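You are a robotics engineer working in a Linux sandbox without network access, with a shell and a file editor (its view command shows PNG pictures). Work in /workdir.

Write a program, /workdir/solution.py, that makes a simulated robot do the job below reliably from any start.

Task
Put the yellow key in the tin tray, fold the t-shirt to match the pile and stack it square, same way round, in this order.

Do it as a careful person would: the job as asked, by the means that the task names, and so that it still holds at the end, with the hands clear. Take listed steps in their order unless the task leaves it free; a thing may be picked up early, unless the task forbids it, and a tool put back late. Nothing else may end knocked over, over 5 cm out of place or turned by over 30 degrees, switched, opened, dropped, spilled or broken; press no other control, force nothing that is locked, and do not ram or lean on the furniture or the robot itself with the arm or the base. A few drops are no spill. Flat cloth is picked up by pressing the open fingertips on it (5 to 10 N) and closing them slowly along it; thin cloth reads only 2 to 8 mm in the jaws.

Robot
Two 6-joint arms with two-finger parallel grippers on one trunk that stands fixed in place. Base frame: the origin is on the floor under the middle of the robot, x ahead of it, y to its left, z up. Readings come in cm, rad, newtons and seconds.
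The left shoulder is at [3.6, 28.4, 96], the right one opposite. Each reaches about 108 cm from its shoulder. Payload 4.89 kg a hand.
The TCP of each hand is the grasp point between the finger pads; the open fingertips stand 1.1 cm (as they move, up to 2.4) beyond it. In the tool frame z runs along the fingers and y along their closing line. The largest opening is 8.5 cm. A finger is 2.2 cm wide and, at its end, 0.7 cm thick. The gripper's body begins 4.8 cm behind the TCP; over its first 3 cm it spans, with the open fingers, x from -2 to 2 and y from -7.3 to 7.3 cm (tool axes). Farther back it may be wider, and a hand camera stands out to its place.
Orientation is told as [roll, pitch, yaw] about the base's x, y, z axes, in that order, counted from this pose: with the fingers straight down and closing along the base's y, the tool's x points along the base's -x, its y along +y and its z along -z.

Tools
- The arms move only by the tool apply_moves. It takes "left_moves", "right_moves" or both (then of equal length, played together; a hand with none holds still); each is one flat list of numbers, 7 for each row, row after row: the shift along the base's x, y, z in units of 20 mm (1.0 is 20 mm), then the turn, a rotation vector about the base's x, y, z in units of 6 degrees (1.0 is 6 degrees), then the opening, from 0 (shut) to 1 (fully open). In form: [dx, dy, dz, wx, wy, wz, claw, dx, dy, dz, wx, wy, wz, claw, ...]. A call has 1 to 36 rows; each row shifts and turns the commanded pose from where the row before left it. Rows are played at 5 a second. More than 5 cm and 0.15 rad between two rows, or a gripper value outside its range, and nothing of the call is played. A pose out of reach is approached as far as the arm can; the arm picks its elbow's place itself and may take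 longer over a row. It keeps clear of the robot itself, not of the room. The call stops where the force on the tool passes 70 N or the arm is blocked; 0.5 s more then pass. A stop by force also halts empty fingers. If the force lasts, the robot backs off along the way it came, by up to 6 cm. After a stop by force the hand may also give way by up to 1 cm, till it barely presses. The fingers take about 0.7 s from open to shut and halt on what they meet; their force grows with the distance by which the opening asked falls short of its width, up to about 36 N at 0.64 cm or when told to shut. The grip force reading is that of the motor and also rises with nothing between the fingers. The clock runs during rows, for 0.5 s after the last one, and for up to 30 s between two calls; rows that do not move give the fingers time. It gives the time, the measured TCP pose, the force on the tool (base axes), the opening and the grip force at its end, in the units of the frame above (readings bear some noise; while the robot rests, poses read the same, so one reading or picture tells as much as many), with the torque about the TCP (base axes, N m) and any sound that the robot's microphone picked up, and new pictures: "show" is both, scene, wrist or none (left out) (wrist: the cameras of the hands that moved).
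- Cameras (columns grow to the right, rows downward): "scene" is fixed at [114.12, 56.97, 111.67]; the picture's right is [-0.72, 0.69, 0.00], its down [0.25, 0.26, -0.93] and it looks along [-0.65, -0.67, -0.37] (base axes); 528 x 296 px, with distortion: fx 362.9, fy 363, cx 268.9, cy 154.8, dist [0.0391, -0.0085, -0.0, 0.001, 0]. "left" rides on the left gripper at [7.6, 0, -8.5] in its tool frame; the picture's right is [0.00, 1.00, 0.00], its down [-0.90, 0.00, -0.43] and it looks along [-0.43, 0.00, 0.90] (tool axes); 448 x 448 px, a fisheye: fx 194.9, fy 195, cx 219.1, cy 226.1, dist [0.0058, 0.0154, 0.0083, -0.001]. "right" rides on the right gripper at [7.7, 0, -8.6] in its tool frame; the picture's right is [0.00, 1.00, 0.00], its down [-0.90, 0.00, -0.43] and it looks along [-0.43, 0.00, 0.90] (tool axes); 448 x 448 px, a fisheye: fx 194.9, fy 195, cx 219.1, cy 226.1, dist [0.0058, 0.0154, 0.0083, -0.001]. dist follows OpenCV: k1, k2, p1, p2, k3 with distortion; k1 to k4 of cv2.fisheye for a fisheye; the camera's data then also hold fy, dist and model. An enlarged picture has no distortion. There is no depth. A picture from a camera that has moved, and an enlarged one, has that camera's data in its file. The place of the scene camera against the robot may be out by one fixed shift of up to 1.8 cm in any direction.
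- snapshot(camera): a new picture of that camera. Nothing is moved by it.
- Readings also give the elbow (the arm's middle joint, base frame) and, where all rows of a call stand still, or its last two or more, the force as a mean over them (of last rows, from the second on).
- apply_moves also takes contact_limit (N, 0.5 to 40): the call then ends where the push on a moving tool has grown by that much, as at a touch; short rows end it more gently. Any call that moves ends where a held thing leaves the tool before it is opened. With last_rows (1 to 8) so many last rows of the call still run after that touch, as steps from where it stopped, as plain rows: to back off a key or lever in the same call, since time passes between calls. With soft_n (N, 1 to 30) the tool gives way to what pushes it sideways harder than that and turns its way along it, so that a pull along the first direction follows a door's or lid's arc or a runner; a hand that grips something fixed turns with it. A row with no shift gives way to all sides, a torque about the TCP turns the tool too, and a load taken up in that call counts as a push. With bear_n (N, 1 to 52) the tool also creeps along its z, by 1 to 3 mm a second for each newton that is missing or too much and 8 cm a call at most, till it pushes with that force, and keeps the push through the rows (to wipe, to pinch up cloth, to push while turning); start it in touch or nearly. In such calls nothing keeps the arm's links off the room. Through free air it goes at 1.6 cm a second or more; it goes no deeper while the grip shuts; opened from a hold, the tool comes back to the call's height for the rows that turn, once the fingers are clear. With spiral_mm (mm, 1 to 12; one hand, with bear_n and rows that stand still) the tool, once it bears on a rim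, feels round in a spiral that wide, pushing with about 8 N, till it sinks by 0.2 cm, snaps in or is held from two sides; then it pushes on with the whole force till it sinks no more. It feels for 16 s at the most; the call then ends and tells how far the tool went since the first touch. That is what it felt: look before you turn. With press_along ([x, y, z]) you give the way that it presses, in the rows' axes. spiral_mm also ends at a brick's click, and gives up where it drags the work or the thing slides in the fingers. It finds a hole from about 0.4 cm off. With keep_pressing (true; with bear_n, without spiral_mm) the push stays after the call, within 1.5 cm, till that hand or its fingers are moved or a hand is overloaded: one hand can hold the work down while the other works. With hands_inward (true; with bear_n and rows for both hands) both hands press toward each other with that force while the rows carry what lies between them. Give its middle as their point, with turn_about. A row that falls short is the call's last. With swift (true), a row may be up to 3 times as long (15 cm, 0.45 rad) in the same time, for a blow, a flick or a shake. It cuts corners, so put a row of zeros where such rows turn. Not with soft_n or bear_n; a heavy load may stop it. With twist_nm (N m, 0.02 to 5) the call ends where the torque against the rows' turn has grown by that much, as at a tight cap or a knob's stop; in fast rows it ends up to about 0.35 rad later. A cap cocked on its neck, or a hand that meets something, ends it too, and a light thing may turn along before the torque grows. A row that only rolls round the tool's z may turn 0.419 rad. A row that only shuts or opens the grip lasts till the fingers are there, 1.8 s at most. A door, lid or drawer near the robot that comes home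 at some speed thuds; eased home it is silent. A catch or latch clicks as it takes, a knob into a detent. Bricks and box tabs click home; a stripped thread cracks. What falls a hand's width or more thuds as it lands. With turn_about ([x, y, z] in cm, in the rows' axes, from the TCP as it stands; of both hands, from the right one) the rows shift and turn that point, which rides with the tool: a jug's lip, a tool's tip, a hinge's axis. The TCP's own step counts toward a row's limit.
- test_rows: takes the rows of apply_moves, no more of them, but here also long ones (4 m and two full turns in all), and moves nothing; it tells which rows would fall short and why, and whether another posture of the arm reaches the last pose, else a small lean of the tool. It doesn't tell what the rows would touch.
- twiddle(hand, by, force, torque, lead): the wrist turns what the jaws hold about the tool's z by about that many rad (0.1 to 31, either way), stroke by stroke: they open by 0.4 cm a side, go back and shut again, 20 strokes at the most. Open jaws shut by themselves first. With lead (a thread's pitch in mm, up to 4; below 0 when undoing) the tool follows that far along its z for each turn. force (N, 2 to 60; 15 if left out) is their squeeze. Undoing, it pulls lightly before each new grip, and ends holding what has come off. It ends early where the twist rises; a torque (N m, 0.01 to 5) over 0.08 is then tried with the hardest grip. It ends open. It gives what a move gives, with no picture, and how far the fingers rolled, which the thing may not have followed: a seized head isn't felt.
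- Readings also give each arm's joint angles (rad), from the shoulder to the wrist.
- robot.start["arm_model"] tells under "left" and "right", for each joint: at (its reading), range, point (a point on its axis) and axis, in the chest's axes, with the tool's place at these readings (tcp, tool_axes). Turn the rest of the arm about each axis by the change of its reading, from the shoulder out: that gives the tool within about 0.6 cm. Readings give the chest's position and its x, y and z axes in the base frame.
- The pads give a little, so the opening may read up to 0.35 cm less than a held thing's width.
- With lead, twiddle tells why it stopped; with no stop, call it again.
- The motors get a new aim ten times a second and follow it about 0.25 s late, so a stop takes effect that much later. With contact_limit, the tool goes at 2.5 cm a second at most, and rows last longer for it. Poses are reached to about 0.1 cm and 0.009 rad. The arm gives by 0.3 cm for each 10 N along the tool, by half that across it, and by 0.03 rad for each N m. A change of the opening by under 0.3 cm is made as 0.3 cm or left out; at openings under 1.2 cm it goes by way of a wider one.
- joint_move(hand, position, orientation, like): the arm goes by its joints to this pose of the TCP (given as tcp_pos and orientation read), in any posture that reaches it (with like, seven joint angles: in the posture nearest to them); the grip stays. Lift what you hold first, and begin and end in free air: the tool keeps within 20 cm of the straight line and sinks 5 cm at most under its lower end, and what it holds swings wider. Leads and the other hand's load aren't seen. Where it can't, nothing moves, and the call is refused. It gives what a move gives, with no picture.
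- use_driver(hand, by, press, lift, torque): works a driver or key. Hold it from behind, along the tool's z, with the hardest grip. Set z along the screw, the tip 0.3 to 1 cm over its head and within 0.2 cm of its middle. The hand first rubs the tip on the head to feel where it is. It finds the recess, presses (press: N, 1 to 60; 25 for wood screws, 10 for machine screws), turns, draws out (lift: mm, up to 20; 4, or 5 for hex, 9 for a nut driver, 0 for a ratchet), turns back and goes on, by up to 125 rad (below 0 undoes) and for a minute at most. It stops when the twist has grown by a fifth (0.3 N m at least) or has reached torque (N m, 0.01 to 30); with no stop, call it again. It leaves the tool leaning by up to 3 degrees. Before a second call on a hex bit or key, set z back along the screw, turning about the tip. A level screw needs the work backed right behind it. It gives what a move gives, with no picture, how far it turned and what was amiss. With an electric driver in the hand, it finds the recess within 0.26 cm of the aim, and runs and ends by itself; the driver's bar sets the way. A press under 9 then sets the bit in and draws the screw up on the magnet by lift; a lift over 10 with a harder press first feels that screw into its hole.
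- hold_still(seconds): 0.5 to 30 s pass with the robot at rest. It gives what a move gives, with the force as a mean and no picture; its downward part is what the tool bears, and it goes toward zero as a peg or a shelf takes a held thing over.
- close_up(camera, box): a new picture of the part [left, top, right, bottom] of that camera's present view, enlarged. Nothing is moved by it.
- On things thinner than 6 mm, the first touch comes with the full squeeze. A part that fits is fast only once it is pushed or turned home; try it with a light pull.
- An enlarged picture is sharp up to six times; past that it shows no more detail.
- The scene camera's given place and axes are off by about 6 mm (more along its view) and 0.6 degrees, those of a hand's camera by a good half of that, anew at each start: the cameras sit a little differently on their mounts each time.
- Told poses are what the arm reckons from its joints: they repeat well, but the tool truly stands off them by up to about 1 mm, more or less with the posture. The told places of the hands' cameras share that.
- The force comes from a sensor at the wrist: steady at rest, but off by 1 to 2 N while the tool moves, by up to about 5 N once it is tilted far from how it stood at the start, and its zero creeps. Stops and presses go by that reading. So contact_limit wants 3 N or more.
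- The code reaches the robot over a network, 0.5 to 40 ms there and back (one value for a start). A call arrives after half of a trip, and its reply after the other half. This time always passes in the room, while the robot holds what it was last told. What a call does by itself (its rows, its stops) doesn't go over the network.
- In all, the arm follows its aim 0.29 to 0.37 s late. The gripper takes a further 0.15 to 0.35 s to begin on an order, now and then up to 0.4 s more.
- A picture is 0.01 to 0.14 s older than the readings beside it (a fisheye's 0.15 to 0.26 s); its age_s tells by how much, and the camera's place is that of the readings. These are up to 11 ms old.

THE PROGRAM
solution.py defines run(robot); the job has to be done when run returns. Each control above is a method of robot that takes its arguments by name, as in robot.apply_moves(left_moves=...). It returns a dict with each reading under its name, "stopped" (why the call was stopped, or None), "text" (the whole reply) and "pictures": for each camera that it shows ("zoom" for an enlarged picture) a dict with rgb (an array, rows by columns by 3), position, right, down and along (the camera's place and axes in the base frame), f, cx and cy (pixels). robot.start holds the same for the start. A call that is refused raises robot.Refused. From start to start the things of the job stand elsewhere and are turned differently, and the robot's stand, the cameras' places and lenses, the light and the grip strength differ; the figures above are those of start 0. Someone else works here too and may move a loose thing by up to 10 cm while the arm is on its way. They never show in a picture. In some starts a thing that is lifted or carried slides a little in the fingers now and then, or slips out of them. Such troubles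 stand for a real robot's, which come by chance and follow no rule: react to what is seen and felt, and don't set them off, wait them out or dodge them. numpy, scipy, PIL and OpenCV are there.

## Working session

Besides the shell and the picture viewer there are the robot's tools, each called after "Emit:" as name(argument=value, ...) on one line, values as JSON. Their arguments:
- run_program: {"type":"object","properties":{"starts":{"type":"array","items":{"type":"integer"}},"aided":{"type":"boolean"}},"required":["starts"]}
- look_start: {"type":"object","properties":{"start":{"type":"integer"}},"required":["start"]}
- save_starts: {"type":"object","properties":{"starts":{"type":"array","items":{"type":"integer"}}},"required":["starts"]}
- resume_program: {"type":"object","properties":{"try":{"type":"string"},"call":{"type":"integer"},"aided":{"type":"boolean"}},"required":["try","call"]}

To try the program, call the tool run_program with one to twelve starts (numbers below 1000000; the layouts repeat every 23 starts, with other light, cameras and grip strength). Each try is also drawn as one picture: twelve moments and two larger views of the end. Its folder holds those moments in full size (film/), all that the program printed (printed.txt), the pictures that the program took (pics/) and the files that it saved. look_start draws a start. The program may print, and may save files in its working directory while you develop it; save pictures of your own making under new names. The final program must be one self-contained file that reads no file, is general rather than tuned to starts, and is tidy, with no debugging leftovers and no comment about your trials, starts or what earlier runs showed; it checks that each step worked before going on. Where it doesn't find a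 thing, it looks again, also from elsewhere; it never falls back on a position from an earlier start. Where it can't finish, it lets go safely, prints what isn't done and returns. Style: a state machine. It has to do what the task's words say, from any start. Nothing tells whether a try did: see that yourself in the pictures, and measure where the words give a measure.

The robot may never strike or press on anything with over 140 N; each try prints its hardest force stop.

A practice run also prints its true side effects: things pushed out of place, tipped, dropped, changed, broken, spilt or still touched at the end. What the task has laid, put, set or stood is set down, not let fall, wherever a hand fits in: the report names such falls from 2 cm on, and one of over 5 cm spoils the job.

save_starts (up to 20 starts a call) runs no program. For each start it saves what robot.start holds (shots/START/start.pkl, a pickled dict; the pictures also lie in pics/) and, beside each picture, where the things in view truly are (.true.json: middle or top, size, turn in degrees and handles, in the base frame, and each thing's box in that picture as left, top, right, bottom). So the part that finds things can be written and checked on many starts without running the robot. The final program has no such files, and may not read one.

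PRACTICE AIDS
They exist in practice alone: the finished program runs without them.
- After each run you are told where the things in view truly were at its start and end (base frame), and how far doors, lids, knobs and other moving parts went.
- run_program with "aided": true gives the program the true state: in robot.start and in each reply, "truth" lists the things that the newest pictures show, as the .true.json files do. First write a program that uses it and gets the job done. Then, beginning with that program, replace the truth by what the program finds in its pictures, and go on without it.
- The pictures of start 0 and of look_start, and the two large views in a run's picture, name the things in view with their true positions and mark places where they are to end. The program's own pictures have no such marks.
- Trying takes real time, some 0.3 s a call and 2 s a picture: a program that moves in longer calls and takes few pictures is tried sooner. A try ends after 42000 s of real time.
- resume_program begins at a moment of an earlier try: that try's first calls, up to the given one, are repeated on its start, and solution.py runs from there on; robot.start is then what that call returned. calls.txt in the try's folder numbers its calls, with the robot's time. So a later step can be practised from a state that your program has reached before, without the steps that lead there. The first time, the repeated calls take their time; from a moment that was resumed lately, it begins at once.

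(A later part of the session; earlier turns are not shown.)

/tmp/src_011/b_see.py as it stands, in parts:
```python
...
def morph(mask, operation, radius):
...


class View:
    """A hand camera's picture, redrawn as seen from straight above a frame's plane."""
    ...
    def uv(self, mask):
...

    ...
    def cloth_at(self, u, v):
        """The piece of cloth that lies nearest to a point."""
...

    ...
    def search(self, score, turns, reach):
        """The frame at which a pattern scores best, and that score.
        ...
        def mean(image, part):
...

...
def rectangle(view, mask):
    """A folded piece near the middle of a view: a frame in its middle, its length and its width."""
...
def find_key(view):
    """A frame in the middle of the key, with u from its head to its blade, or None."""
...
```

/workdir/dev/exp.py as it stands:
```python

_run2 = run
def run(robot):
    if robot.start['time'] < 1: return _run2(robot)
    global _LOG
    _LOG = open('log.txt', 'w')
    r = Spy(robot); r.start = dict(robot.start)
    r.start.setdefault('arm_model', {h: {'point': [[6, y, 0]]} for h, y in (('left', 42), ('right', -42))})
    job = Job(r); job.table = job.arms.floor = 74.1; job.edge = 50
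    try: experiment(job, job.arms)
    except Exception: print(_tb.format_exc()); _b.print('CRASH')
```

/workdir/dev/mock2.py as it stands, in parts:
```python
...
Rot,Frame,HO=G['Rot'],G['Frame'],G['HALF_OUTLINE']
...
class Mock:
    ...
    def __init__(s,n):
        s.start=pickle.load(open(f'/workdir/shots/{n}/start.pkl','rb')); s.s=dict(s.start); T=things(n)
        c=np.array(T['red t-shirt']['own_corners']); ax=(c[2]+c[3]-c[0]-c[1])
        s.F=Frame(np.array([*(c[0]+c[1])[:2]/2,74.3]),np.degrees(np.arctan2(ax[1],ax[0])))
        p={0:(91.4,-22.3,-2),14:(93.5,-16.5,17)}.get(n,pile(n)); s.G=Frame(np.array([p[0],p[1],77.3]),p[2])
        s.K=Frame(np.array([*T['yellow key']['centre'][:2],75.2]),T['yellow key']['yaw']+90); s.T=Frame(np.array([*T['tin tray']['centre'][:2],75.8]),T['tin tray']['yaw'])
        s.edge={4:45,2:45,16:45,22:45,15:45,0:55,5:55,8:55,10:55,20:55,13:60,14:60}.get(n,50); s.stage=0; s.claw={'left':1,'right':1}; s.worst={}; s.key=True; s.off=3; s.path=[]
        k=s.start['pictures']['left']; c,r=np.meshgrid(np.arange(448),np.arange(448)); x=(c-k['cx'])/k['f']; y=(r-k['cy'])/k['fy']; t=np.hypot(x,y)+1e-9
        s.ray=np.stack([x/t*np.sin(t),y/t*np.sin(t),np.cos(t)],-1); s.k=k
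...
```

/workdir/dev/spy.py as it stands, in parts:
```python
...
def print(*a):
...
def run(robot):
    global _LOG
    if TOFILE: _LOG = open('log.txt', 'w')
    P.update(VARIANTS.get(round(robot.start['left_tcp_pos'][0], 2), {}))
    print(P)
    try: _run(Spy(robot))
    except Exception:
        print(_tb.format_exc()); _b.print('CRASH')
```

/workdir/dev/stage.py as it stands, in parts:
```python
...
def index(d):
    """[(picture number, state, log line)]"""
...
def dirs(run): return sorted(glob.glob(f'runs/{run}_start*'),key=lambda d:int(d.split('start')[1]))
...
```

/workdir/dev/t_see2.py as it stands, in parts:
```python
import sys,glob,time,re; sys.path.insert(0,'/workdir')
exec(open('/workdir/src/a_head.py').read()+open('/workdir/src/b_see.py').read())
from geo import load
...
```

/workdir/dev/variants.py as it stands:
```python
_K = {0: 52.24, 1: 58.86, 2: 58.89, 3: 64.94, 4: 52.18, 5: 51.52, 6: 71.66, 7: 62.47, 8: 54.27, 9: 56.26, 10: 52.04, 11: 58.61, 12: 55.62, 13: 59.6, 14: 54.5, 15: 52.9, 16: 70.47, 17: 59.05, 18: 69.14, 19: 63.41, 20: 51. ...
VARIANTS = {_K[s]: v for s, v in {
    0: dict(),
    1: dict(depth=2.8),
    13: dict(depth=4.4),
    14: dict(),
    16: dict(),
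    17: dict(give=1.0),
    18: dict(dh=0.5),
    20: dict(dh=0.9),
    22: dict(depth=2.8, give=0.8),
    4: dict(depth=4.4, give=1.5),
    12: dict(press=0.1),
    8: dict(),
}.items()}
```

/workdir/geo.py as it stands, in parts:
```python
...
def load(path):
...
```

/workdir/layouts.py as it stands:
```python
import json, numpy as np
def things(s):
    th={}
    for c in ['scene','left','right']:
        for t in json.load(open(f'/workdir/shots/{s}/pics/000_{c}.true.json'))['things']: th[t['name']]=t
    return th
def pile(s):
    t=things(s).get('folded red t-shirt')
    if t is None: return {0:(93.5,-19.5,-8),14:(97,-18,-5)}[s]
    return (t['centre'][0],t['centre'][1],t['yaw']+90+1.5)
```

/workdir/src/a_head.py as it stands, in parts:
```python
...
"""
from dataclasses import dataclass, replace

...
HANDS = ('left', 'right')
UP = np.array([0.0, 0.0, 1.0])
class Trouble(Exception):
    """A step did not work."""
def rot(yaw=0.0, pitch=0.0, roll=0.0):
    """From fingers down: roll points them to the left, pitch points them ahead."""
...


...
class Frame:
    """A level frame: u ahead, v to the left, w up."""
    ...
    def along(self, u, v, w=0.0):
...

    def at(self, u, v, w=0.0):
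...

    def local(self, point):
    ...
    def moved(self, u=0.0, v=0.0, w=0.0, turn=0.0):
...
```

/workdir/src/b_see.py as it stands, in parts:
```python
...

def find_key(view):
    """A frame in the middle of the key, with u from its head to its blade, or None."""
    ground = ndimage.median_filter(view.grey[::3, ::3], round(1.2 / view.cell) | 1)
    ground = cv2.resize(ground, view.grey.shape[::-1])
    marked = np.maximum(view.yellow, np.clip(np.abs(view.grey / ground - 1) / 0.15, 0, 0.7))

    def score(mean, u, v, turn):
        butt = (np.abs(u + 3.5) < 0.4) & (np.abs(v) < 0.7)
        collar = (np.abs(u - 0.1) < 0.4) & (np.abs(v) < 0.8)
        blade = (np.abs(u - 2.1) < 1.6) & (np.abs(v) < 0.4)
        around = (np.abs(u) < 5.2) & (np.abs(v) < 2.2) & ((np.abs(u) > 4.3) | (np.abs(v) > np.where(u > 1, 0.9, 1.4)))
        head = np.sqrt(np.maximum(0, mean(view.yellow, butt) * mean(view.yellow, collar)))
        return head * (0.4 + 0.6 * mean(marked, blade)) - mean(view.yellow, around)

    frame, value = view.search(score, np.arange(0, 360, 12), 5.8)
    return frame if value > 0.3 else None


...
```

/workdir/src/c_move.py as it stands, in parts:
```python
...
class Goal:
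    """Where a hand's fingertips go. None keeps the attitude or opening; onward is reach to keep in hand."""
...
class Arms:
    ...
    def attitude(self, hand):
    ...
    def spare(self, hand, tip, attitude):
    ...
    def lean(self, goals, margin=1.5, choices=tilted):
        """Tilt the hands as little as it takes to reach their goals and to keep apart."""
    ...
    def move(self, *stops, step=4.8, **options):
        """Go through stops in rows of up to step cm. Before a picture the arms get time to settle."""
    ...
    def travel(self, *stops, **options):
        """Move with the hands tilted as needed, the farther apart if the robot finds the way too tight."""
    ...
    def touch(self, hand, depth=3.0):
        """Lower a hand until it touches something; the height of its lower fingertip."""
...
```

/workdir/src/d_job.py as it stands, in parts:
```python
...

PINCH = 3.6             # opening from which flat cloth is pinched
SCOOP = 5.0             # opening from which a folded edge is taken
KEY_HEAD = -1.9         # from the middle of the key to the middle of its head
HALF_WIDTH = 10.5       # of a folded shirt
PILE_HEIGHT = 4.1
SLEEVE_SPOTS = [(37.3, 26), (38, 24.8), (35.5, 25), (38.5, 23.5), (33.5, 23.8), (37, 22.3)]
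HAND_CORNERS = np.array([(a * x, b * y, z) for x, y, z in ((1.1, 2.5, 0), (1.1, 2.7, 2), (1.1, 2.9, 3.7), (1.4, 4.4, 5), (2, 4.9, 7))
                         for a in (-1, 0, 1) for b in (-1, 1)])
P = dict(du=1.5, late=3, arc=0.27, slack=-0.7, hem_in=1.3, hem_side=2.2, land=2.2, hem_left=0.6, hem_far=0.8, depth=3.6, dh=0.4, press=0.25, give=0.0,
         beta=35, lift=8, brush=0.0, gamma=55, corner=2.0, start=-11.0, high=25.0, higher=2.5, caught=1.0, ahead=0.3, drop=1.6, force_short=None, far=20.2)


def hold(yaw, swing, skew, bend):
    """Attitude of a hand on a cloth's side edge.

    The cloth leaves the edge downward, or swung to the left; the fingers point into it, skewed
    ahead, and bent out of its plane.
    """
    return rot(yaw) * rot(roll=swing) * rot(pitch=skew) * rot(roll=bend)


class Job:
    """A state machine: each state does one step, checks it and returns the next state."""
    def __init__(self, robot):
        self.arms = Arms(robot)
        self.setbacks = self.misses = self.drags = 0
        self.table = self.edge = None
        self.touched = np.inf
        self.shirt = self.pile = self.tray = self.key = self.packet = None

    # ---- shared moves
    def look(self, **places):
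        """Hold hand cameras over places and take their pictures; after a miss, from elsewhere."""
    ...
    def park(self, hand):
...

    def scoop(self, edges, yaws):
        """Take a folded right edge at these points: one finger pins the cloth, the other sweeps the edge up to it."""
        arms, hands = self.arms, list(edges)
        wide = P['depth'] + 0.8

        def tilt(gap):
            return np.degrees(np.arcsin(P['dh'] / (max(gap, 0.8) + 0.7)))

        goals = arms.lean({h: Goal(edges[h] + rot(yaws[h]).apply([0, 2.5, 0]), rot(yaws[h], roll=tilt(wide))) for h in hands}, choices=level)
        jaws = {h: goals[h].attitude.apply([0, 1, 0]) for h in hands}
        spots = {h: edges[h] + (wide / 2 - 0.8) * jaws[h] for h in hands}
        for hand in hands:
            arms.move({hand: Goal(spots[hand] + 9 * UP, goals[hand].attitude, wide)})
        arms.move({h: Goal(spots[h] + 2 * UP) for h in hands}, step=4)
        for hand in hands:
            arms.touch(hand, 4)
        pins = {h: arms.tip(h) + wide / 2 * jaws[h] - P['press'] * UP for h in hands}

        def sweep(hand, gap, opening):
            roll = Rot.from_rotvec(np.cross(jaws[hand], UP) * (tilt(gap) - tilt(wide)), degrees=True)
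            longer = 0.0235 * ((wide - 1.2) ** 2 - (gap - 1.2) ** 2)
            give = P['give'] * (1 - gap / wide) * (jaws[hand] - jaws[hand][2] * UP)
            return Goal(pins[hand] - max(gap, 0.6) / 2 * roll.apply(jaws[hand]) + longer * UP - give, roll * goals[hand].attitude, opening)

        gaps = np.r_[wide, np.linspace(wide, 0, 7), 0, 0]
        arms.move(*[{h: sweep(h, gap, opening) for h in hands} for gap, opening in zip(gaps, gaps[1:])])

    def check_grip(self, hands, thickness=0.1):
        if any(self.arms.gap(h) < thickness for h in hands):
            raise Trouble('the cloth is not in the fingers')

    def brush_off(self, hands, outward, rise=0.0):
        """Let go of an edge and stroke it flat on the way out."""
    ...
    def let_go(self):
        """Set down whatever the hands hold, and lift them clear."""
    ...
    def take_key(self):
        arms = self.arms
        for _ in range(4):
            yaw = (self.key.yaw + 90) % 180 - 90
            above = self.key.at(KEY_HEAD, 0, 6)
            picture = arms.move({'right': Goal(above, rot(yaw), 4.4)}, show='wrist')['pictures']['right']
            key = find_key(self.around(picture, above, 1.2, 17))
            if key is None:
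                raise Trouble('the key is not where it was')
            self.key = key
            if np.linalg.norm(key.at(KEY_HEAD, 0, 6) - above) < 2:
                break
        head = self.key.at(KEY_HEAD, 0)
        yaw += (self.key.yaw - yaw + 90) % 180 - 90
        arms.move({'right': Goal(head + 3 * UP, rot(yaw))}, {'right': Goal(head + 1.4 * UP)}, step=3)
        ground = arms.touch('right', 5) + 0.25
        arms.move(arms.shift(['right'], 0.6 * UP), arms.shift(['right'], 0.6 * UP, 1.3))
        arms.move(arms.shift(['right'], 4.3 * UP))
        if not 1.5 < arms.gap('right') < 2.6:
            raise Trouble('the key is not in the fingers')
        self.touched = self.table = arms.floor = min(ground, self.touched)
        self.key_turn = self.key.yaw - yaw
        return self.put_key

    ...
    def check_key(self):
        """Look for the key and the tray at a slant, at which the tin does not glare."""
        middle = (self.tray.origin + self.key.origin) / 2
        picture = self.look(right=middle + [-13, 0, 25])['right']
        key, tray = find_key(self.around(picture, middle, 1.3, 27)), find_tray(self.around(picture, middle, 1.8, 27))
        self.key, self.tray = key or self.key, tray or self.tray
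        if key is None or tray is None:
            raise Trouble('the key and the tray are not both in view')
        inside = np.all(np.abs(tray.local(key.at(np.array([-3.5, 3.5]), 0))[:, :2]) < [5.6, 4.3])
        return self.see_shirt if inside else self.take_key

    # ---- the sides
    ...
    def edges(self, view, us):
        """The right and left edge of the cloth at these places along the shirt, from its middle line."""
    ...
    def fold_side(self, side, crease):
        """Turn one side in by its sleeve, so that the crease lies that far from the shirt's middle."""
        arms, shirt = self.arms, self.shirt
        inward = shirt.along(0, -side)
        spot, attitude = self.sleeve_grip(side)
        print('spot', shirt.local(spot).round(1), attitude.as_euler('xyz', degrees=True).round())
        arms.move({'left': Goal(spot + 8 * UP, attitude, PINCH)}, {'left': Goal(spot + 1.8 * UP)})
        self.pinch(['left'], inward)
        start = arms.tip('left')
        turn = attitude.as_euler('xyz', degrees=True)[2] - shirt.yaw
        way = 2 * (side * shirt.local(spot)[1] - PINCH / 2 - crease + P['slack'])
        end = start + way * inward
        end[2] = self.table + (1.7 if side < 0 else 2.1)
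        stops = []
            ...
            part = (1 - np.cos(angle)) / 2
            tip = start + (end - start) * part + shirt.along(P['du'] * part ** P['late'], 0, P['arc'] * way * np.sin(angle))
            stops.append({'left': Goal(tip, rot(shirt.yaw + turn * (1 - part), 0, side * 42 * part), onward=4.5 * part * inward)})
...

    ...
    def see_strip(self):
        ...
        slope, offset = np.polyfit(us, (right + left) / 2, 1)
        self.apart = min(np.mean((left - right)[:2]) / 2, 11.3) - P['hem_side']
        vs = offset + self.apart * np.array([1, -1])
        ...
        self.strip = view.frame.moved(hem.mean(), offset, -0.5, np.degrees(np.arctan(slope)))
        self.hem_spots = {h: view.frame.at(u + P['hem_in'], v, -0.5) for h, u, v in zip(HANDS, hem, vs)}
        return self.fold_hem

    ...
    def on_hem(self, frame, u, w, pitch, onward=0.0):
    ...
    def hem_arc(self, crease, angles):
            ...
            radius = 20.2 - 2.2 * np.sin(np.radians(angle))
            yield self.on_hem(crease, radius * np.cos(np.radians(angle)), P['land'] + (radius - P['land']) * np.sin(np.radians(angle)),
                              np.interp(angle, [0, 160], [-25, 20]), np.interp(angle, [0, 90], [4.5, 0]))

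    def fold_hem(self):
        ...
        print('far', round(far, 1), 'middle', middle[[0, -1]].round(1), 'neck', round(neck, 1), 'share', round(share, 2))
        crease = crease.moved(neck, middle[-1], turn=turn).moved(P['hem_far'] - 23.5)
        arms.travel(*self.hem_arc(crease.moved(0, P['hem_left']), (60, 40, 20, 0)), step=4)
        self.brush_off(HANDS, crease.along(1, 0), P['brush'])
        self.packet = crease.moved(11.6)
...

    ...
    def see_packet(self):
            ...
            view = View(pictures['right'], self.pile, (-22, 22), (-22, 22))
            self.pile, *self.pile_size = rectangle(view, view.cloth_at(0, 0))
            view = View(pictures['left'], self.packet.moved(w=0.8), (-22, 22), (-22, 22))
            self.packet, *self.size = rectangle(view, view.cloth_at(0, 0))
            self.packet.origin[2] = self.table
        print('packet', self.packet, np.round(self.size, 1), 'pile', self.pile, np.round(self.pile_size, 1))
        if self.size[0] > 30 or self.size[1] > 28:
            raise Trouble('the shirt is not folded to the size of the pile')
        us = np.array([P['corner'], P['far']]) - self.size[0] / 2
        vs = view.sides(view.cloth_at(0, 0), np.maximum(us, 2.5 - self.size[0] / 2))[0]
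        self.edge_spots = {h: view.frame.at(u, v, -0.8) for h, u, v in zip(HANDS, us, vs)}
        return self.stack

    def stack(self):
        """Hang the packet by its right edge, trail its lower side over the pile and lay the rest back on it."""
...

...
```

```bash
cd /workdir; sed -n 1,45p runs/015_start14/log.txt | cut -c1-210; ls runs/015_start14/pics | head -40; python3 -c "
from layouts import things
T=things(14)
for k in ('yellow key','tin tray'): print(T[k])"
```

```text
{'du': 1.5, 'late': 3, 'arc': 0.27, 'slack': -0.7, 'hem_in': 1.3, 'hem_side': 2.2, 'land': 2.2, 'hem_left': 0.6, 'hem_far': 0.8, 'depth': 3.6, 'dh': 0.7, 'press': 0.25, 'give': 0.0, 'beta': 35, 'lift': 8, 'brus
STATE survey 0.0
  #1 t=2.6 real=10 l [77.1, 32.0, 110.9] o=[0, -10, 0] f=[0.4, 0.2, 0.1] gap=8.53 gf=0.1 | r [75.2, -16.0, 104.9] o=[0, -10, 0] f=[-0.4, -0.5, 0.4] gap=8.53 gf=0.0   PIC
STATE take_key 2.6
  #2 t=7.0 real=14 r [69.1, 0.8, 83.8] o=[0, 0, 45] f=[0.8, -0.1, 0.7] gap=4.43 gf=0.0   PIC
  #3 t=8.7 real=6 r [66.2, -1.3, 83.9] o=[0, 0, 39] f=[0.3, 0.2, 0.3] gap=4.43 gf=0.0   PIC
  #4 t=10.4 real=6 r [69.0, 0.9, 83.8] o=[0, 0, 39] f=[-0.4, 0.3, 0.3] gap=4.43 gf=0.1   PIC
  #5 t=11.8 real=5 r [69.0, 1.0, 79.3] o=[0, 0, 39] f=[0.7, -0.5, 0.7] gap=4.43 gf=0.0   
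  #6 t=14.1 real=7 r [69.1, 1.0, 76.2] o=[0, 0, 39] f=[0.4, 0.1, 1.2] gap=4.43 gf=0.4 STOP stopped in row 9 (right hand): the force on the tool changed by as much as was asked; the   
  #7 t=15.8 real=5 r [69.1, 1.0, 76.8] o=[0, 0, 39] f=[0.6, 0.2, 0.2] gap=1.33 gf=0.1   
  #8 t=16.7 real=3 r [69.0, 0.9, 81.1] o=[0, 0, 39] f=[-0.2, -0.1, -0.1] gap=1.33 gf=0.1   
TROUBLE the key is not in the fingers
  #9 t=18.0 real=3 r [67.0, 0.9, 93.1] o=[0, 0, 39] f=[0.3, 0.0, 0.0] gap=1.33 gf=0.1   
STATE check_key 18.0
  #10 t=20.2 real=7 r [68.7, -3.8, 93.7] o=[0, -10, 0] f=[0.1, -0.1, 0.6] gap=8.53 gf=0.1   PIC
STATE take_key 20.2
  #11 t=24.3 real=12 r [68.7, -5.6, 84.0] o=[0, 0, 51] f=[-0.3, 0.0, 0.3] gap=4.5 gf=0.1   PIC
  #12 t=25.8 real=5 r [68.7, -5.2, 79.3] o=[0, 0, 51] f=[0.4, -0.5, 0.0] gap=4.5 gf=0.1   
  #13 t=28.1 real=7 r [68.7, -5.3, 76.2] o=[0, 0, 51] f=[0.4, 0.2, 1.5] gap=4.5 gf=0.1 STOP stopped in row 9 (right hand): the force on the tool changed by as much as was asked; the   
  #14 t=30.2 real=9 r [68.7, -5.3, 76.8] o=[0, 0, 51] f=[0.3, 0.1, 0.3] gap=1.89 gf=18.3   
  #15 t=31.4 real=5 r [68.7, -5.3, 81.0] o=[0, 0, 51] f=[-0.9, 0.2, -0.4] gap=1.33 gf=0.1 STOP stopped in row 1 (right hand): the held thing left the tool; the commanded pose is now the  
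TROUBLE the key is not in the fingers
  #16 t=32.7 real=5 r [66.6, -5.3, 93.0] o=[0, 0, 51] f=[0.5, -0.1, 0.3] gap=1.33 gf=0.1   
STATE check_key 32.7
  #17 t=35.4 real=9 r [64.5, -18.9, 93.7] o=[0, -10, 0] f=[-0.3, 0.3, 0.4] gap=8.53 gf=0.1   PIC
STATE take_key 35.4
  #18 t=38.9 real=11 r [69.5, -5.9, 83.9] o=[0, 0, 21] f=[-0.2, -0.1, 0.1] gap=4.43 gf=0.0   PIC
  #19 t=40.4 real=5 r [69.5, -5.7, 79.3] o=[0, 0, 18] f=[-0.3, 0.0, 0.4] gap=4.43 gf=0.1   
  #20 t=42.7 real=7 r [69.5, -5.7, 76.2] o=[0, 0, 18] f=[0.1, 0.7, 1.0] gap=4.43 gf=0.0 STOP stopped in row 9 (right hand): the force on the tool changed by as much as was asked; the   
  #21 t=44.4 real=7 r [69.5, -5.7, 76.8] o=[0, 0, 18] f=[0.1, 0.2, -0.2] gap=1.89 gf=18.1   
  #22 t=45.7 real=7 r [69.4, -5.7, 81.1] o=[0, 0, 18] f=[-0.1, 0.6, -0.8] gap=1.21 gf=0.1 STOP stopped in row 1 (right hand): the held thing left the tool; the commanded pose is now the  
TROUBLE the key is not in the fingers
  #23 t=47.0 real=4 r [67.4, -5.8, 93.1] o=[0, 0, 18] f=[0.1, -0.2, -0.3] gap=1.21 gf=0.0   
STATE check_key 47.0
  #24 t=48.9 real=7 r [61.8, -6.2, 93.7] o=[0, -10, 0] f=[0.3, -0.5, 0.7] gap=8.53 gf=0.1   PIC
STATE take_key 48.9
  #25 t=52.3 real=11 r [68.1, -5.8, 83.9] o=[0, 0, 30] f=[0.2, 0.2, 0.4] gap=4.4 gf=0.1   PIC
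  #26 t=53.9 real=5 r [68.3, -5.6, 79.3] o=[0, 0, 30] f=[0.3, -0.2, 0.1] gap=4.4 gf=0.0   
  #27 t=56.1 real=7 r [68.2, -5.6, 76.2] o=[0, 0, 30] f=[1.7, 0.3, 1.8] gap=4.4 gf=0.0 STOP stopped in row 9 (right hand): the force on the tool changed by as much as was asked; the   
  #28 t=57.8 real=7 r [68.3, -5.6, 76.8] o=[0, 0, 30] f=[0.8, -0.3, -0.1] gap=1.89 gf=17.6   
  #29 t=58.8 real=6 r [68.2, -5.6, 81.1] o=[0, 0, 30] f=[-0.5, -0.3, -0.6] gap=1.89 gf=18.5   
STATE put_key 58.8
  #30 t=61.7 real=16 r [68.8, -11.2, 81.2] o=[0, 0, 90] f=[0.2, 0.1, 0.1] gap=1.89 gf=17.4   PIC
  #31 t=63.3 real=7 r [70.1, -14.9, 78.9] o=[0, 0, 90] f=[-0.2, 0.4, 0.4] gap=1.89 gf=17.6   
  #32 t=64.9 real=9 r [70.1, -14.8, 77.1] o=[0, 0, 90] f=[-0.7, -0.2, 1.3] gap=1.89 gf=18.4 STOP stopped in row 6 (right hand): the force on the tool changed by as much as was asked; the   
000_left.json
000_left.png
000_right.json
000_right.png
000_scene.json
000_scene.png
002_left.json
002_left.png
002_right.json
002_right.png
003_right.json
003_right.png
005_right.json
005_right.png
006_right.json
006_right.png
013_right.json
013_right.png
015_right.json
015_right.png
023_right.json
023_right.png
024_right.json
024_right.png
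032_right.json
032_right.png
033_right.json
033_right.png
040_right.json
040_right.png
045_right.json
045_right.png
048_left.json
048_left.png
052_left.json
052_left.png
052_scene.json
052_scene.png
053_left.json
053_left.png
{'name': 'yellow key', 'centre': [67.3, -0.2, 74.9], 'size': [2.0, 7.8, 1.7], 'yaw': 131.0, 'tilt': 3, 'foot_top_z': [73.9, 75.9], 'box': [266, 228, 288, 255]}
{'name': 'tin tray', 'centre': [70.0, -17.0, 75.1], 'size': [11.0, 8.5, 2.2], 'yaw': -90.0, 'tilt': 0, 'foot_top_z': [74.0, 76.2], 'box': [173, 235, 225, 271]}
```

```bash
cd /workdir; python3 -c "
from PIL import Image
fs=['002','003','005','006','013','015','024','033']
W=Image.new('RGB',(4*340,2*340))
for i,f in enumerate(fs): W.paste(Image.open(f'runs/015_start14/pics/{f}_right.png').convert('RGB').crop((90,60,350,320)).resize((340,340),Image.LANCZOS),(i%4*340,i//4*340))
W.save('view/a.png')"
```

```text
(no output)
```

View /workdir/view/a.png

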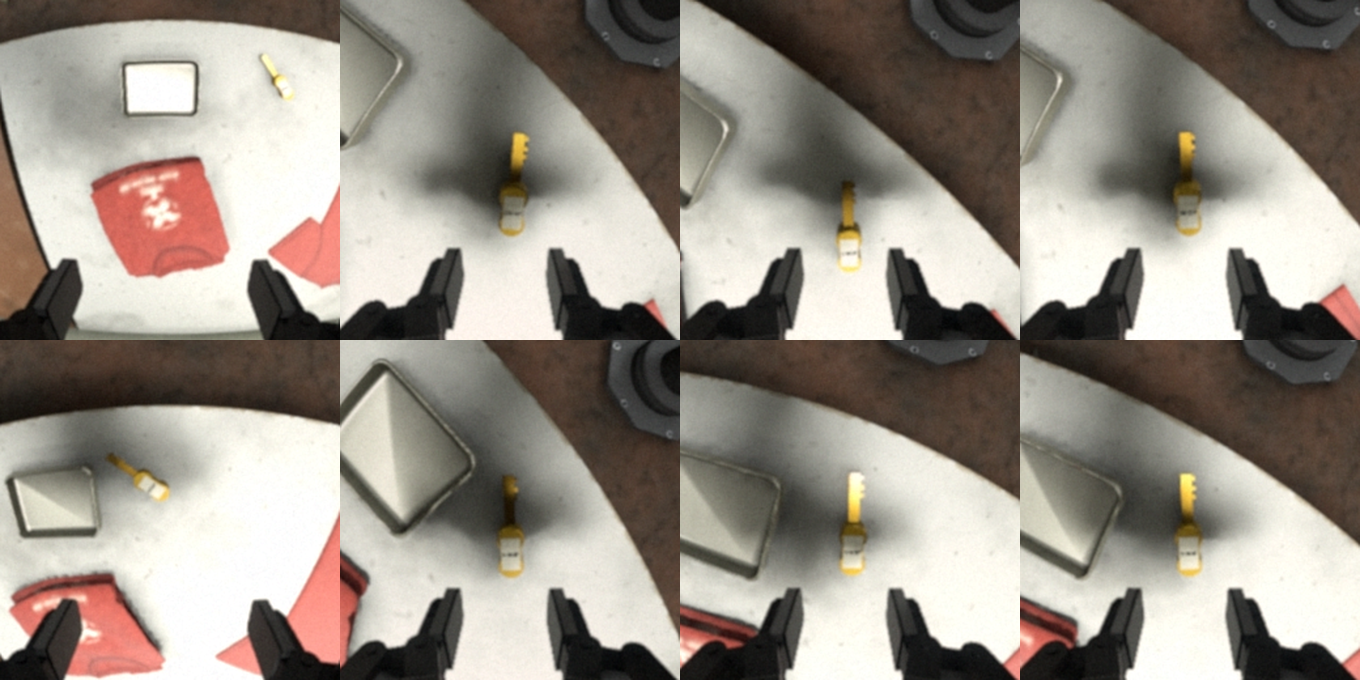

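```bash
cd /workdir; cat > dev/keyflip.py <<'E'
import sys,pickle; sys.path.insert(0,'/workdir'); sys.path.insert(0,'/workdir/dev')
from stage import *
from layouts import things
G={}; exec(''.join(open(f'/workdir/src/{f}.py').read() for f in ('a_head','b_see','c_move','d_job')),G); globals().update(G)
def pic(f):
    j=json.load(open(f[:-4]+'.json')); j={k:(np.array(v) if isinstance(v,list) else v) for k,v in j.items()}; j['rgb']=np.array(Image.open(f).convert('RGB')); j.setdefault('f',j.get('fx')); return j
def key2(view):
    ground = ndimage.median_filter(view.grey[::3, ::3], round(1.2 / view.cell) | 1)
    ground = cv2.resize(ground, view.grey.shape[::-1])
    marked = np.maximum(view.yellow, np.clip(np.abs(view.grey / ground - 1) / 0.15, 0, 0.7))
    def score(mean, u, v, turn):
        butt = (np.abs(u + 3.5) < 0.4) & (np.abs(v) < 0.7)
        collar = (np.abs(u - 0.1) < 0.4) & (np.abs(v) < 0.8)
        blade = (np.abs(u - 2.1) < 1.6) & (np.abs(v) < 0.4)
        label = (np.abs(u + 1.7) < 0.7) & (np.abs(v) < 0.4)
        around = (np.abs(u) < 5.2) & (np.abs(v) < 2.2) & ((np.abs(u) > 4.3) | (np.abs(v) > np.where(u > 1, 0.9, 1.4)))
        head = np.sqrt(np.maximum(0, mean(view.yellow, butt) * mean(view.yellow, collar)))
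        return head * (0.4 + 0.6 * mean(marked, blade)) - mean(view.yellow, around) - W * mean(view.yellow, label)
    return view.search(score, np.arange(0, 360, 12), 5.8)
rows=[]
for run in sys.argv[1:]:
  for d in dirs(run):
    n=int(d.split('start')[1]); T=things(n%23)['yellow key']; out=[]
    try: idx=index(d)
    except Exception: continue
    first=[(k,s) for k,s,_ in idx if s in('survey','take_key','check_key')][:5]
    for k,s in first:
        f=f'{d}/pics/{k:03d}_right.png'
        if not os.path.exists(f): continue
        p=pic(f); c=(68,-12) if s!='take_key' else (p['position'][:2]+p['along'][:2]*14)
        v=View(p,Frame(np.array([c[0],c[1],75.3])),*[(-30,30) if s!='take_key' else (-17,17)]*2)
        r=[]
        for W in (0,0.25):
            F,val=key2(v); r.append((round(F.yaw%360),round(float(val),2)))
        out.append(f"{s[0]}{r[0][0]}/{r[0][1]}|{r[1][0]}/{r[1][1]}"+('*' if abs((r[0][0]-r[1][0]+180)%360-180)>60 else ''))
    print(run,n,round((T['yaw']+90)%360),' '.join(out))
E
timeout 560 python3 dev/keyflip.py 013 015
```

```text
013 0 156 s153/0.57|153/0.57 t153/0.94|153/0.91 c90/0.9|93/0.87
013 1 102 s102/0.48|102/0.48 t99/0.97|99/0.95 c90/0.89|90/0.83
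013 4 298 s297/0.93|300/0.93 t297/0.92|297/0.85 c267/0.87|267/0.87
013 8 130 s129/0.97|129/0.95 t129/0.91|129/0.86 c93/0.85|93/0.83
013 12 356 s351/0.96|351/0.95 t0/0.93|0/0.88 c270/0.87|270/0.87
013 13 3 s0/0.68|0/0.68 t0/0.92|0/0.81 c93/0.85|93/0.83
013 14 221 s225/0.76|225/0.76 t219/0.74|219/0.68 c270/0.89|270/0.89
013 16 260 s261/0.91|261/0.91 t78/0.69|78/0.61 t261/0.72|261/0.69 t78/0.74|258/0.63* t261/0.79|261/0.77
013 17 138 s135/0.95|135/0.94 t138/0.96|138/0.93 c93/0.92|93/0.89
013 18 187 s186/0.81|186/0.81 t189/0.9|186/0.83 c189/0.85|189/0.85 t189/0.93|189/0.87 c186/0.94|186/0.94
013 20 100 s99/0.53|99/0.53 t99/0.95|99/0.91 c90/0.81|93/0.81
013 22 323 s321/0.83|321/0.83 t321/0.97|321/0.92 c270/0.88|270/0.87
015 0 156 s153/0.58|153/0.58 t156/0.93|156/0.91 c90/0.91|90/0.89
015 1 102 s102/0.48|102/0.48 t99/0.97|99/0.94 c90/0.88|90/0.82
015 4 298 s300/0.93|300/0.93 t297/0.92|297/0.84 c270/0.84|270/0.84
015 8 130 s129/0.97|129/0.94 t129/0.9|129/0.84 c90/0.86|93/0.85
015 12 356 s354/0.97|351/0.95 t354/0.93|354/0.89 c270/0.89|270/0.89
015 13 3 s0/0.68|0/0.68 t0/0.9|0/0.8 c93/0.83|93/0.81
015 14 221 s225/0.76|225/0.76 t219/0.72|219/0.66 t219/0.86|219/0.86 t219/0.81|219/0.74 c231/0.95|231/0.91
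015 16 260 s261/0.89|261/0.89 t75/0.7|78/0.62 t261/0.71|261/0.67 t78/0.69|258/0.63* t258/0.67|258/0.66
015 17 138 s135/0.96|135/0.94 t138/0.95|138/0.93 c93/0.91|93/0.87
015 18 187 s186/0.79|186/0.79 t186/0.91|186/0.84 c216/0.91|216/0.91
015 20 100 s99/0.52|99/0.52 t99/0.96|99/0.93 c90/0.8|90/0.76
015 22 323 s321/0.82|321/0.82 t321/0.98|321/0.92 c270/0.89|270/0.88
```

```bash
cd /workdir; cp -r src src_v21; cat dev/spy.py; python3 - <<'E'
import re
s=open('src/d_job.py').read()
def rep(a,b,n=1):
    global s
    assert s.count(a)>=1,a
    if n==1: assert s.count(a)==1,a
    s=s.replace(a,b)

# constants
i=s.index('PINCH = 3.6'); j=s.index('def hold(')
s=s[:i]+'''KEY_HEAD = -1.9         # from the middle of the key to the middle of its head
HALF_WIDTH = 10.5       # of a folded shirt
PILE_HEIGHT = 4.1
TOLERANCE = 2.5         # of the stacked shirt's edges
PINCH = 3.6             # opening from which flat cloth is pinched
SCOOP = 4.4             # opening from which a folded edge is taken
SKEW = {'left': 35, 'right': 0}     # turn of each hand against the packet's edge, which keeps the arms apart
HANG = 25.0             # height from which the packet's lower flap trails on the pile
TRAIL = -11.0           # how far past the pile's middle the hands trail it
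ATTEMPTS = 6            # for each step
SLEEVE_SPOTS = [(37.3, 26), (38, 24.8), (35.5, 25), (38.5, 23.5), (33.5, 23.8), (37, 22.3)]
HAND_CORNERS = np.array([(a * x, b * y, z) for a in (-1, 0, 1) for b in (-1, 1)
                         for x, y, z in ((1.1, 2.5, 0), (1.1, 2.7, 2), (1.1, 2.9, 3.7), (1.4, 4.4, 5), (2, 4.9, 7))])


'''+s[j:]

rep('''        self.setbacks = self.misses = self.drags = 0
        self.table = self.edge = None
        self.touched = np.inf
        self.shirt = self.pile = self.tray = self.key = self.packet = None
''','''        self.undone = ['put the key in the tray', 'fold the t-shirt', 'stack it square on the pile']
        self.misses = 0
        self.table = self.edge = None
        self.touched = np.inf
        self.key = self.tray = self.shirt = self.strip = self.packet = self.pile = None
        self.key_turn = self.right_edge = self.apart = self.spots = None
''')

# scoop
i=s.index('    def scoop('); j=s.index('    def check_grip(')
s=s[:i]+'''    def scoop(self, edges, yaws):
        """Take a folded right edge at these points: one finger pins the cloth, the other sweeps the edge up to it."""
        arms = self.arms

        def tilt(gap):
            """The roll at which the pinning finger stands 0.3 cm higher than the other."""
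            return np.degrees(np.arcsin(0.3 / (max(gap, 0.8) + 0.7)))

        goals = arms.lean({h: Goal(edges[h] + rot(yaws[h]).apply([0, 2.5, 0]), rot(yaws[h], roll=tilt(SCOOP))) for h in HANDS},
                          choices=level)
        jaws = {h: goals[h].attitude.apply([0, 1, 0]) for h in HANDS}
        spots = {h: edges[h] + (SCOOP / 2 - 0.8) * jaws[h] for h in HANDS}
        for hand in HANDS:
            arms.move({hand: Goal(spots[hand] + 9 * UP, goals[hand].attitude, SCOOP)})
        arms.move({h: Goal(spots[h] + 2 * UP) for h in HANDS}, step=4)
        for hand in HANDS:
            arms.touch(hand, 4)
        pins = {h: arms.tip(h) + SCOOP / 2 * jaws[h] - 0.35 * UP for h in HANDS}

        def sweep(hand, gap, opening):
            roll = Rot.from_rotvec(np.cross(jaws[hand], UP) * (tilt(gap) - tilt(SCOOP)), degrees=True)
            longer = 0.0235 * ((SCOOP - 1.2) ** 2 - (gap - 1.2) ** 2)
            tip = pins[hand] - max(gap, 0.6) / 2 * roll.apply(jaws[hand]) + longer * UP
            return Goal(tip, roll * goals[hand].attitude, opening)

        gaps = np.r_[SCOOP, np.linspace(SCOOP, 0, 7), 0, 0]
        arms.move(*[{h: sweep(h, gap, opening) for h in HANDS} for gap, opening in zip(gaps, gaps[1:])])
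        self.check_grip(HANDS, 0.25)

'''+s[j:]

rep("key = find_key(self.around(picture, above, 1.2, 17))","key = find_key(self.around(picture, above, 1.2, 17), self.key.yaw + np.arange(-60, 61, 12))")
rep('''        inside = np.all(np.abs(tray.local(key.at(np.array([-3.5, 3.5]), 0))[:, :2]) < [5.6, 4.3])
        return self.see_shirt if inside else self.take_key
''','''        if np.any(np.abs(tray.local(key.at(np.array([-3.5, 3.5]), 0))[:, :2]) > [5.6, 4.3]):
            return self.take_key
        self.undone = self.undone[-2:]
        return self.see_shirt
''')
rep("PINCH / 2 - crease + P['slack'])","PINCH / 2 - crease - 0.7)")
rep("shirt.along(P['du'] * part ** P['late'], 0, P['arc'] * way * np.sin(angle))","shirt.along(1.5 * part ** 3, 0, 0.27 * way * np.sin(angle))")
rep("- P['hem_side']","- 2.2"); rep("u + P['hem_in']","u + 1.3")
rep("self.hem_spots","self.spots",2); rep("self.edge_spots","self.spots",2)
rep('''            yield self.on_hem(crease, radius * np.cos(np.radians(angle)), P['land'] + (radius - P['land']) * np.sin(np.radians(angle)),
                              np.interp(angle, [0, 160], [-25, 20]), np.interp(angle, [0, 90], [4.5, 0]))
''','''            u, w = radius * np.cos(np.radians(angle)), 2.2 + (radius - 2.2) * np.sin(np.radians(angle))
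            yield self.on_hem(crease, u, w, np.interp(angle, [0, 160], [-25, 20]), np.interp(angle, [0, 90], [4.5, 0]))
''')
rep("P['hem_far'] - 23.5","-22.7"); rep("P['hem_left']","0.6"); rep(", P['brush'])",")")
rep("np.array([P['corner'], P['far']]) - self.size[0] / 2","np.array([2.0, 20.2]) - length / 2")
rep("self.pile, *self.pile_size = rectangle(view, view.cloth_at(0, 0))","self.pile, _, _ = rectangle(view, view.cloth_at(0, 0))")
rep("self.packet, *self.size = rectangle","self.packet, length, width = rectangle")
rep("print('packet', self.packet, np.round(self.size, 1), 'pile', self.pile, np.round(self.pile_size, 1))","print('packet', self.packet, np.round([length, width], 1), 'pile', self.pile)")
rep("self.size[0] > 30 or self.size[1] > 28","length > 30 or width > 28")
rep("2.5 - self.size[0] / 2","2.5 - length / 2")
rep('''for h, u, v in zip(HANDS, us, vs)}
        return self.stack
''','''for h, u, v in zip(HANDS, us, vs)}
        self.undone = self.undone[-1:]
        return self.stack
''')
i=s.index('    def stack(self)')
s=s[:i]+'''    def trail_end(self, pile, u):
        """How far to the right the left hand can carry its corner over the pile."""
        for v in np.arange(TRAIL, -3, 0.25):
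            goal = self.arms.lean({'left': Goal(pile.at(u, v, HANG), hold(pile.yaw, 0, SKEW['left'], 0))})['left']
            if self.arms.spare('left', goal.tip, goal.attitude) > 0.2:
                return v
        raise Trouble('the pile is out of reach')

    def stack(self):
        """Hang the packet by its right edge, trail its lower side over the pile and lay the rest back on it."""
        arms, packet, pile = self.arms, self.packet, self.pile.moved(0.3, w=0.8)
        self.scoop(self.spots, {h: packet.yaw - SKEW[h] for h in HANDS})
        held = {h: packet.local(arms.tip(h)) for h in HANDS}
        edge = np.mean([held[h][1] for h in HANDS])
        if self.trail_end(pile, held['left'][0]) > TRAIL + 2:
            pile = pile.moved(-1)
        short = self.trail_end(pile, held['left'][0]) - TRAIL
        short = P.get('short', short)  # DEV
        limit = {'left': TRAIL + short, 'right': TRAIL + max(0, short - 2.5)}
        height = HANG + min(short, 2.5)
        end = (self.right_edge + HALF_WIDTH) / 2 - 1
        print('held', np.round(list(held.values()), 1).tolist(), 'R', round(self.right_edge, 1), 'start', limit['left'], 'height', height, 'end', round(end, 1))

        def both(frame, v, w, swing=0, bend=0, onward=0.0):
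            return {h: Goal(frame.at(held[h][0], max(v, limit[h]) if frame is pile else v, w),
                            hold(frame.yaw, swing, SKEW[h], bend), onward=frame.along(0, onward)) for h in HANDS}

        lift = ((0.8, 4, 75, -52), (3.6, 11, 45, -30), (6.8, 19, 20, -12), (8, height + 4, 0, 0))
        arms.travel(*[both(packet, edge + v, *rest) for v, *rest in lift], step=3)
        self.check_grip(HANDS)
        arms.travel(*[both(pile, v, height) for v in (*(limit['left'] + [28, 20, 13, 6]), TRAIL, TRAIL)], step=3)
        lay = ((19, 20, 0, 0, 0), (15.5, 14.5, -12, 2, 0), (9.5, 9, -30, 10, 1), (3.8, 4.7, -60, 33, 3), (0, 1.6, -90, 55, 5))
        arms.travel(*[both(pile, end - v, *rest) for v, *rest in lay], step=2.5)
        self.brush_off(HANDS, pile.along(0, 1.2), 0.1)
        self.park('left')
        return self.see_stack

    def see_stack(self):
        """The print must show in the middle of the pile, and no cloth may lie far past the pile's edges."""
        picture = self.look(right=self.pile.at(-4, 0, 30))['right']
        view = View(picture, self.pile.moved(w=2.8), (-22, 22), (-22, 22))
        cloth = view.cloth_at(0, 0)
        motif = morph(cloth, cv2.MORPH_ERODE, 3) & view.pale
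        if motif.sum() * view.cell ** 2 < 5:
            raise Trouble('the shirt does not lie front up')
        offset = view.uv(motif)[:, 1].mean()
        outline = np.percentile(view.uv(cloth), [0.5, 99.5], axis=0)
        print('offset', round(offset, 1), 'outline', outline.T.round(1).tolist())
        if abs(offset) > TOLERANCE or np.any(np.abs(outline) > np.add([12, HALF_WIDTH], TOLERANCE)):
            raise Trouble('the shirt does not lie square on the pile')
        self.undone = []
        return None


def run(robot):
    job = Job(robot)
    after_miss = {job.take_key: job.check_key, job.put_key: job.check_key, job.fold_right: job.see_half,
                  job.fold_left: job.see_strip, job.fold_hem: job.see_strip, job.stack: job.see_packet}
    visits = Counter()
    state, failed = job.survey, None
    while state and job.misses < ATTEMPTS and visits[state] < 2 * ATTEMPTS:
        visits[state] += 1
        print('STATE', state.__name__, job.arms.now['time'])
        try:
            following = state()
            if state == failed:
                job.misses = 0
        except (Trouble, robot.Refused, ValueError, IndexError) as trouble:
            print(f'{state.__name__}: {trouble}')
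            print('TROUBLE', repr(trouble))
            job.misses += 1
            failed, following = state, after_miss.get(state, state)
            with suppress(Trouble, robot.Refused):
                job.let_go()
        state = following
    if job.undone:
        print('Not done:', ', '.join(job.undone))
'''
# tag the debug prints
s='\n'.join(l+'  # DEV' if re.match(r"\s+print\('(share|spot|right edge|edges|far|packet|held|offset|STATE|TROUBLE)'",l) else l for l in s.split('\n'))
s=s.replace("\n\n\ndef hold(","\nP = {}  # DEV\n\n\ndef hold(")
s=s.replace("(*(limit['left'] + [28, 20, 13, 6]), TRAIL, TRAIL)","np.r_[limit['left'] + np.array([28, 20, 13, 6]), TRAIL, TRAIL]")
open('src/d_job.py','w').write(s)
s=open('src/a_head.py').read()
rep("from dataclasses import","from collections import Counter\nfrom contextlib import suppress\nfrom dataclasses import")
open('src/a_head.py','w').write(s)
s=open('src/b_see.py').read()
rep("def find_key(view):","def find_key(view, turns=range(0, 360, 12)):")
rep("view.search(score, np.arange(0, 360, 12), 5.8)","view.search(score, turns, 5.8)")
open('src/b_see.py','w').write(s)
E
cat > build.sh <<'E'
cd /workdir
if [ "$1" = dev ]; then cat src/a_head.py src/b_see.py src/c_move.py src/d_job.py dev/spy.py dev/variants.py > solution.py
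else cat src/a_head.py src/b_see.py src/c_move.py src/d_job.py | grep -v '# DEV$' > solution.py; fi
if [ -n "$2" ]; then cat dev/exp.py dev/$2.py >> solution.py; fi
E
python3 - <<'E'
s=open('/workdir/dev/variants.py').read()
open('/workdir/dev/variants.py','w').write(s[:s.index('VARIANTS')]+"VARIANTS = {_K[s]: v for s, v in {}.items()}\n")
E
grep -n "P\[" src/*.py; sh build.sh dev; sed -i 's/s.off=3;/s.off=0;/' dev/mock2.py; python3 dev/mock2.py q 13 17 18 14 16
```

```text
import time as _time, traceback as _tb, builtins as _b
_LOG = None
def print(*a):
    _b.print(*a, file=_LOG, flush=True)
class Spy:
    """Development only: logs every call and takes scene pictures while cloth is held."""
    def __init__(s, robot):
        s.r = robot; s.start = robot.start; s.Refused = robot.Refused; s.n = 0
    def __getattr__(s, k): return getattr(s.r, k)
    def apply_moves(s, **kw):
        t = _time.time(); hands = [h for h in HANDS if h + '_moves' in kw]
        held = any(kw[h + '_moves'][-1] == 0 for h in hands)
        if held and SHOTS: kw['show'] = 'both'
        rep = s.r.apply_moves(**kw); s.n += 1
        print(f"  #{s.n} t={rep['time']:.1f} real={_time.time()-t:.0f} " + ' | '.join(f"{h[0]} {np.round(rep[h+'_tcp_pos'],1).tolist()} o={np.round(np.degrees(rep[h+'_orientation'])).astype(int).tolist()} f={rep[h+'_wrist_force']} gap={rep[h+'_finger_gap']} gf={rep[h+'_finger_force']}" for h in hands), ('STOP ' + str(rep['stopped'])[:90]) if rep['stopped'] else '', 'SHORT ' + ' '.join(l for l in rep['text'].split('\n') if 'short' in l)[:260] if 'short' in rep['text'] else '', 'PIC' if rep.get('pictures') else '')
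        return rep
    def snapshot(s, **kw):
        s.n += 1
        print(f'  #{s.n} snapshot PIC')
        return s.r.snapshot(**kw)
SHOTS = True
TOFILE = True
_run = run
def run(robot):
    global _LOG
    if TOFILE: _LOG = open('log.txt', 'w')
    P.update(VARIANTS.get(round(robot.start['left_tcp_pos'][0], 2), {}))
    print(P)
    try: _run(Spy(robot))
    except Exception:
        print(_tb.format_exc()); _b.print('CRASH')
13 t 102 {'reachl': (0.0, 84), 'cam': (3.8, 40), 'j6': (58.3, 49), 'x': (40.6, 58), 'reachr': (0.7, 81), 'apart': (1.4, 91)} ['[ 37.3 -26.    0. ] [  0. -26. -14.]', '[37.3 26.   0. ] [ -0. -32.  -9.]', 'start -8.0 height 27.5 end 9.4'] packet [76. 24.  3.]
17 t 100 {'reachl': (-0.1, 88), 'cam': (6.0, 25), 'j6': (75.8, 48), 'x': (30.9, 56), 'reachr': (0.7, 92), 'apart': (0.2, 88)} ['[ 37.3 -26.    0. ] [  0. -22.  -4.]', '[37.3 26.   0. ] [ 0.  0. -4.]', 'start -5.75 height 27.5 end 9.4'] packet [66. 19.  1.]
18 t 98 {'reachl': (0.1, 81), 'cam': (6.4, 23), 'j6': (88.3, 46), 'x': (30.6, 55), 'reachr': (0.8, 91), 'apart': (-0.0, 87)} ['[ 37.3 -26.    0. ] [ -0. -20.   4.]', '[37.3 26.   0. ] [0. 0. 4.]', 'start -8.75 height 27.25 end 9.4'] packet [66. 17.  4.]
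14 t 101 {'reachl': (0.3, 21), 'cam': (2.5, 78), 'j6': (58.5, 48), 'x': (41.1, 57), 'reachr': (0.0, 55), 'apart': (0.7, 90)} ['[ 37.3 -26.    0. ] [  0. -22. -12.]', '[37.3 26.   0. ] [ -0. -28.  -2.]', 'start -11.0 height 25.0 end 9.5'] packet [77. 34.  1.]
16 t 99 {'reachl': (0.0, 21), 'cam': (9.1, 25), 'j6': (80.3, 48), 'x': (30.3, 56), 'reachr': (0.9, 82), 'apart': (1.6, 82)} ['[ 37.3 -26.    0. ] [-0. -6.  1.]', '[37.3 26.   0. ] [0. 0. 1.]', 'start -11.0 height 25.0 end 9.4'] packet [66. 21.  1.]
```

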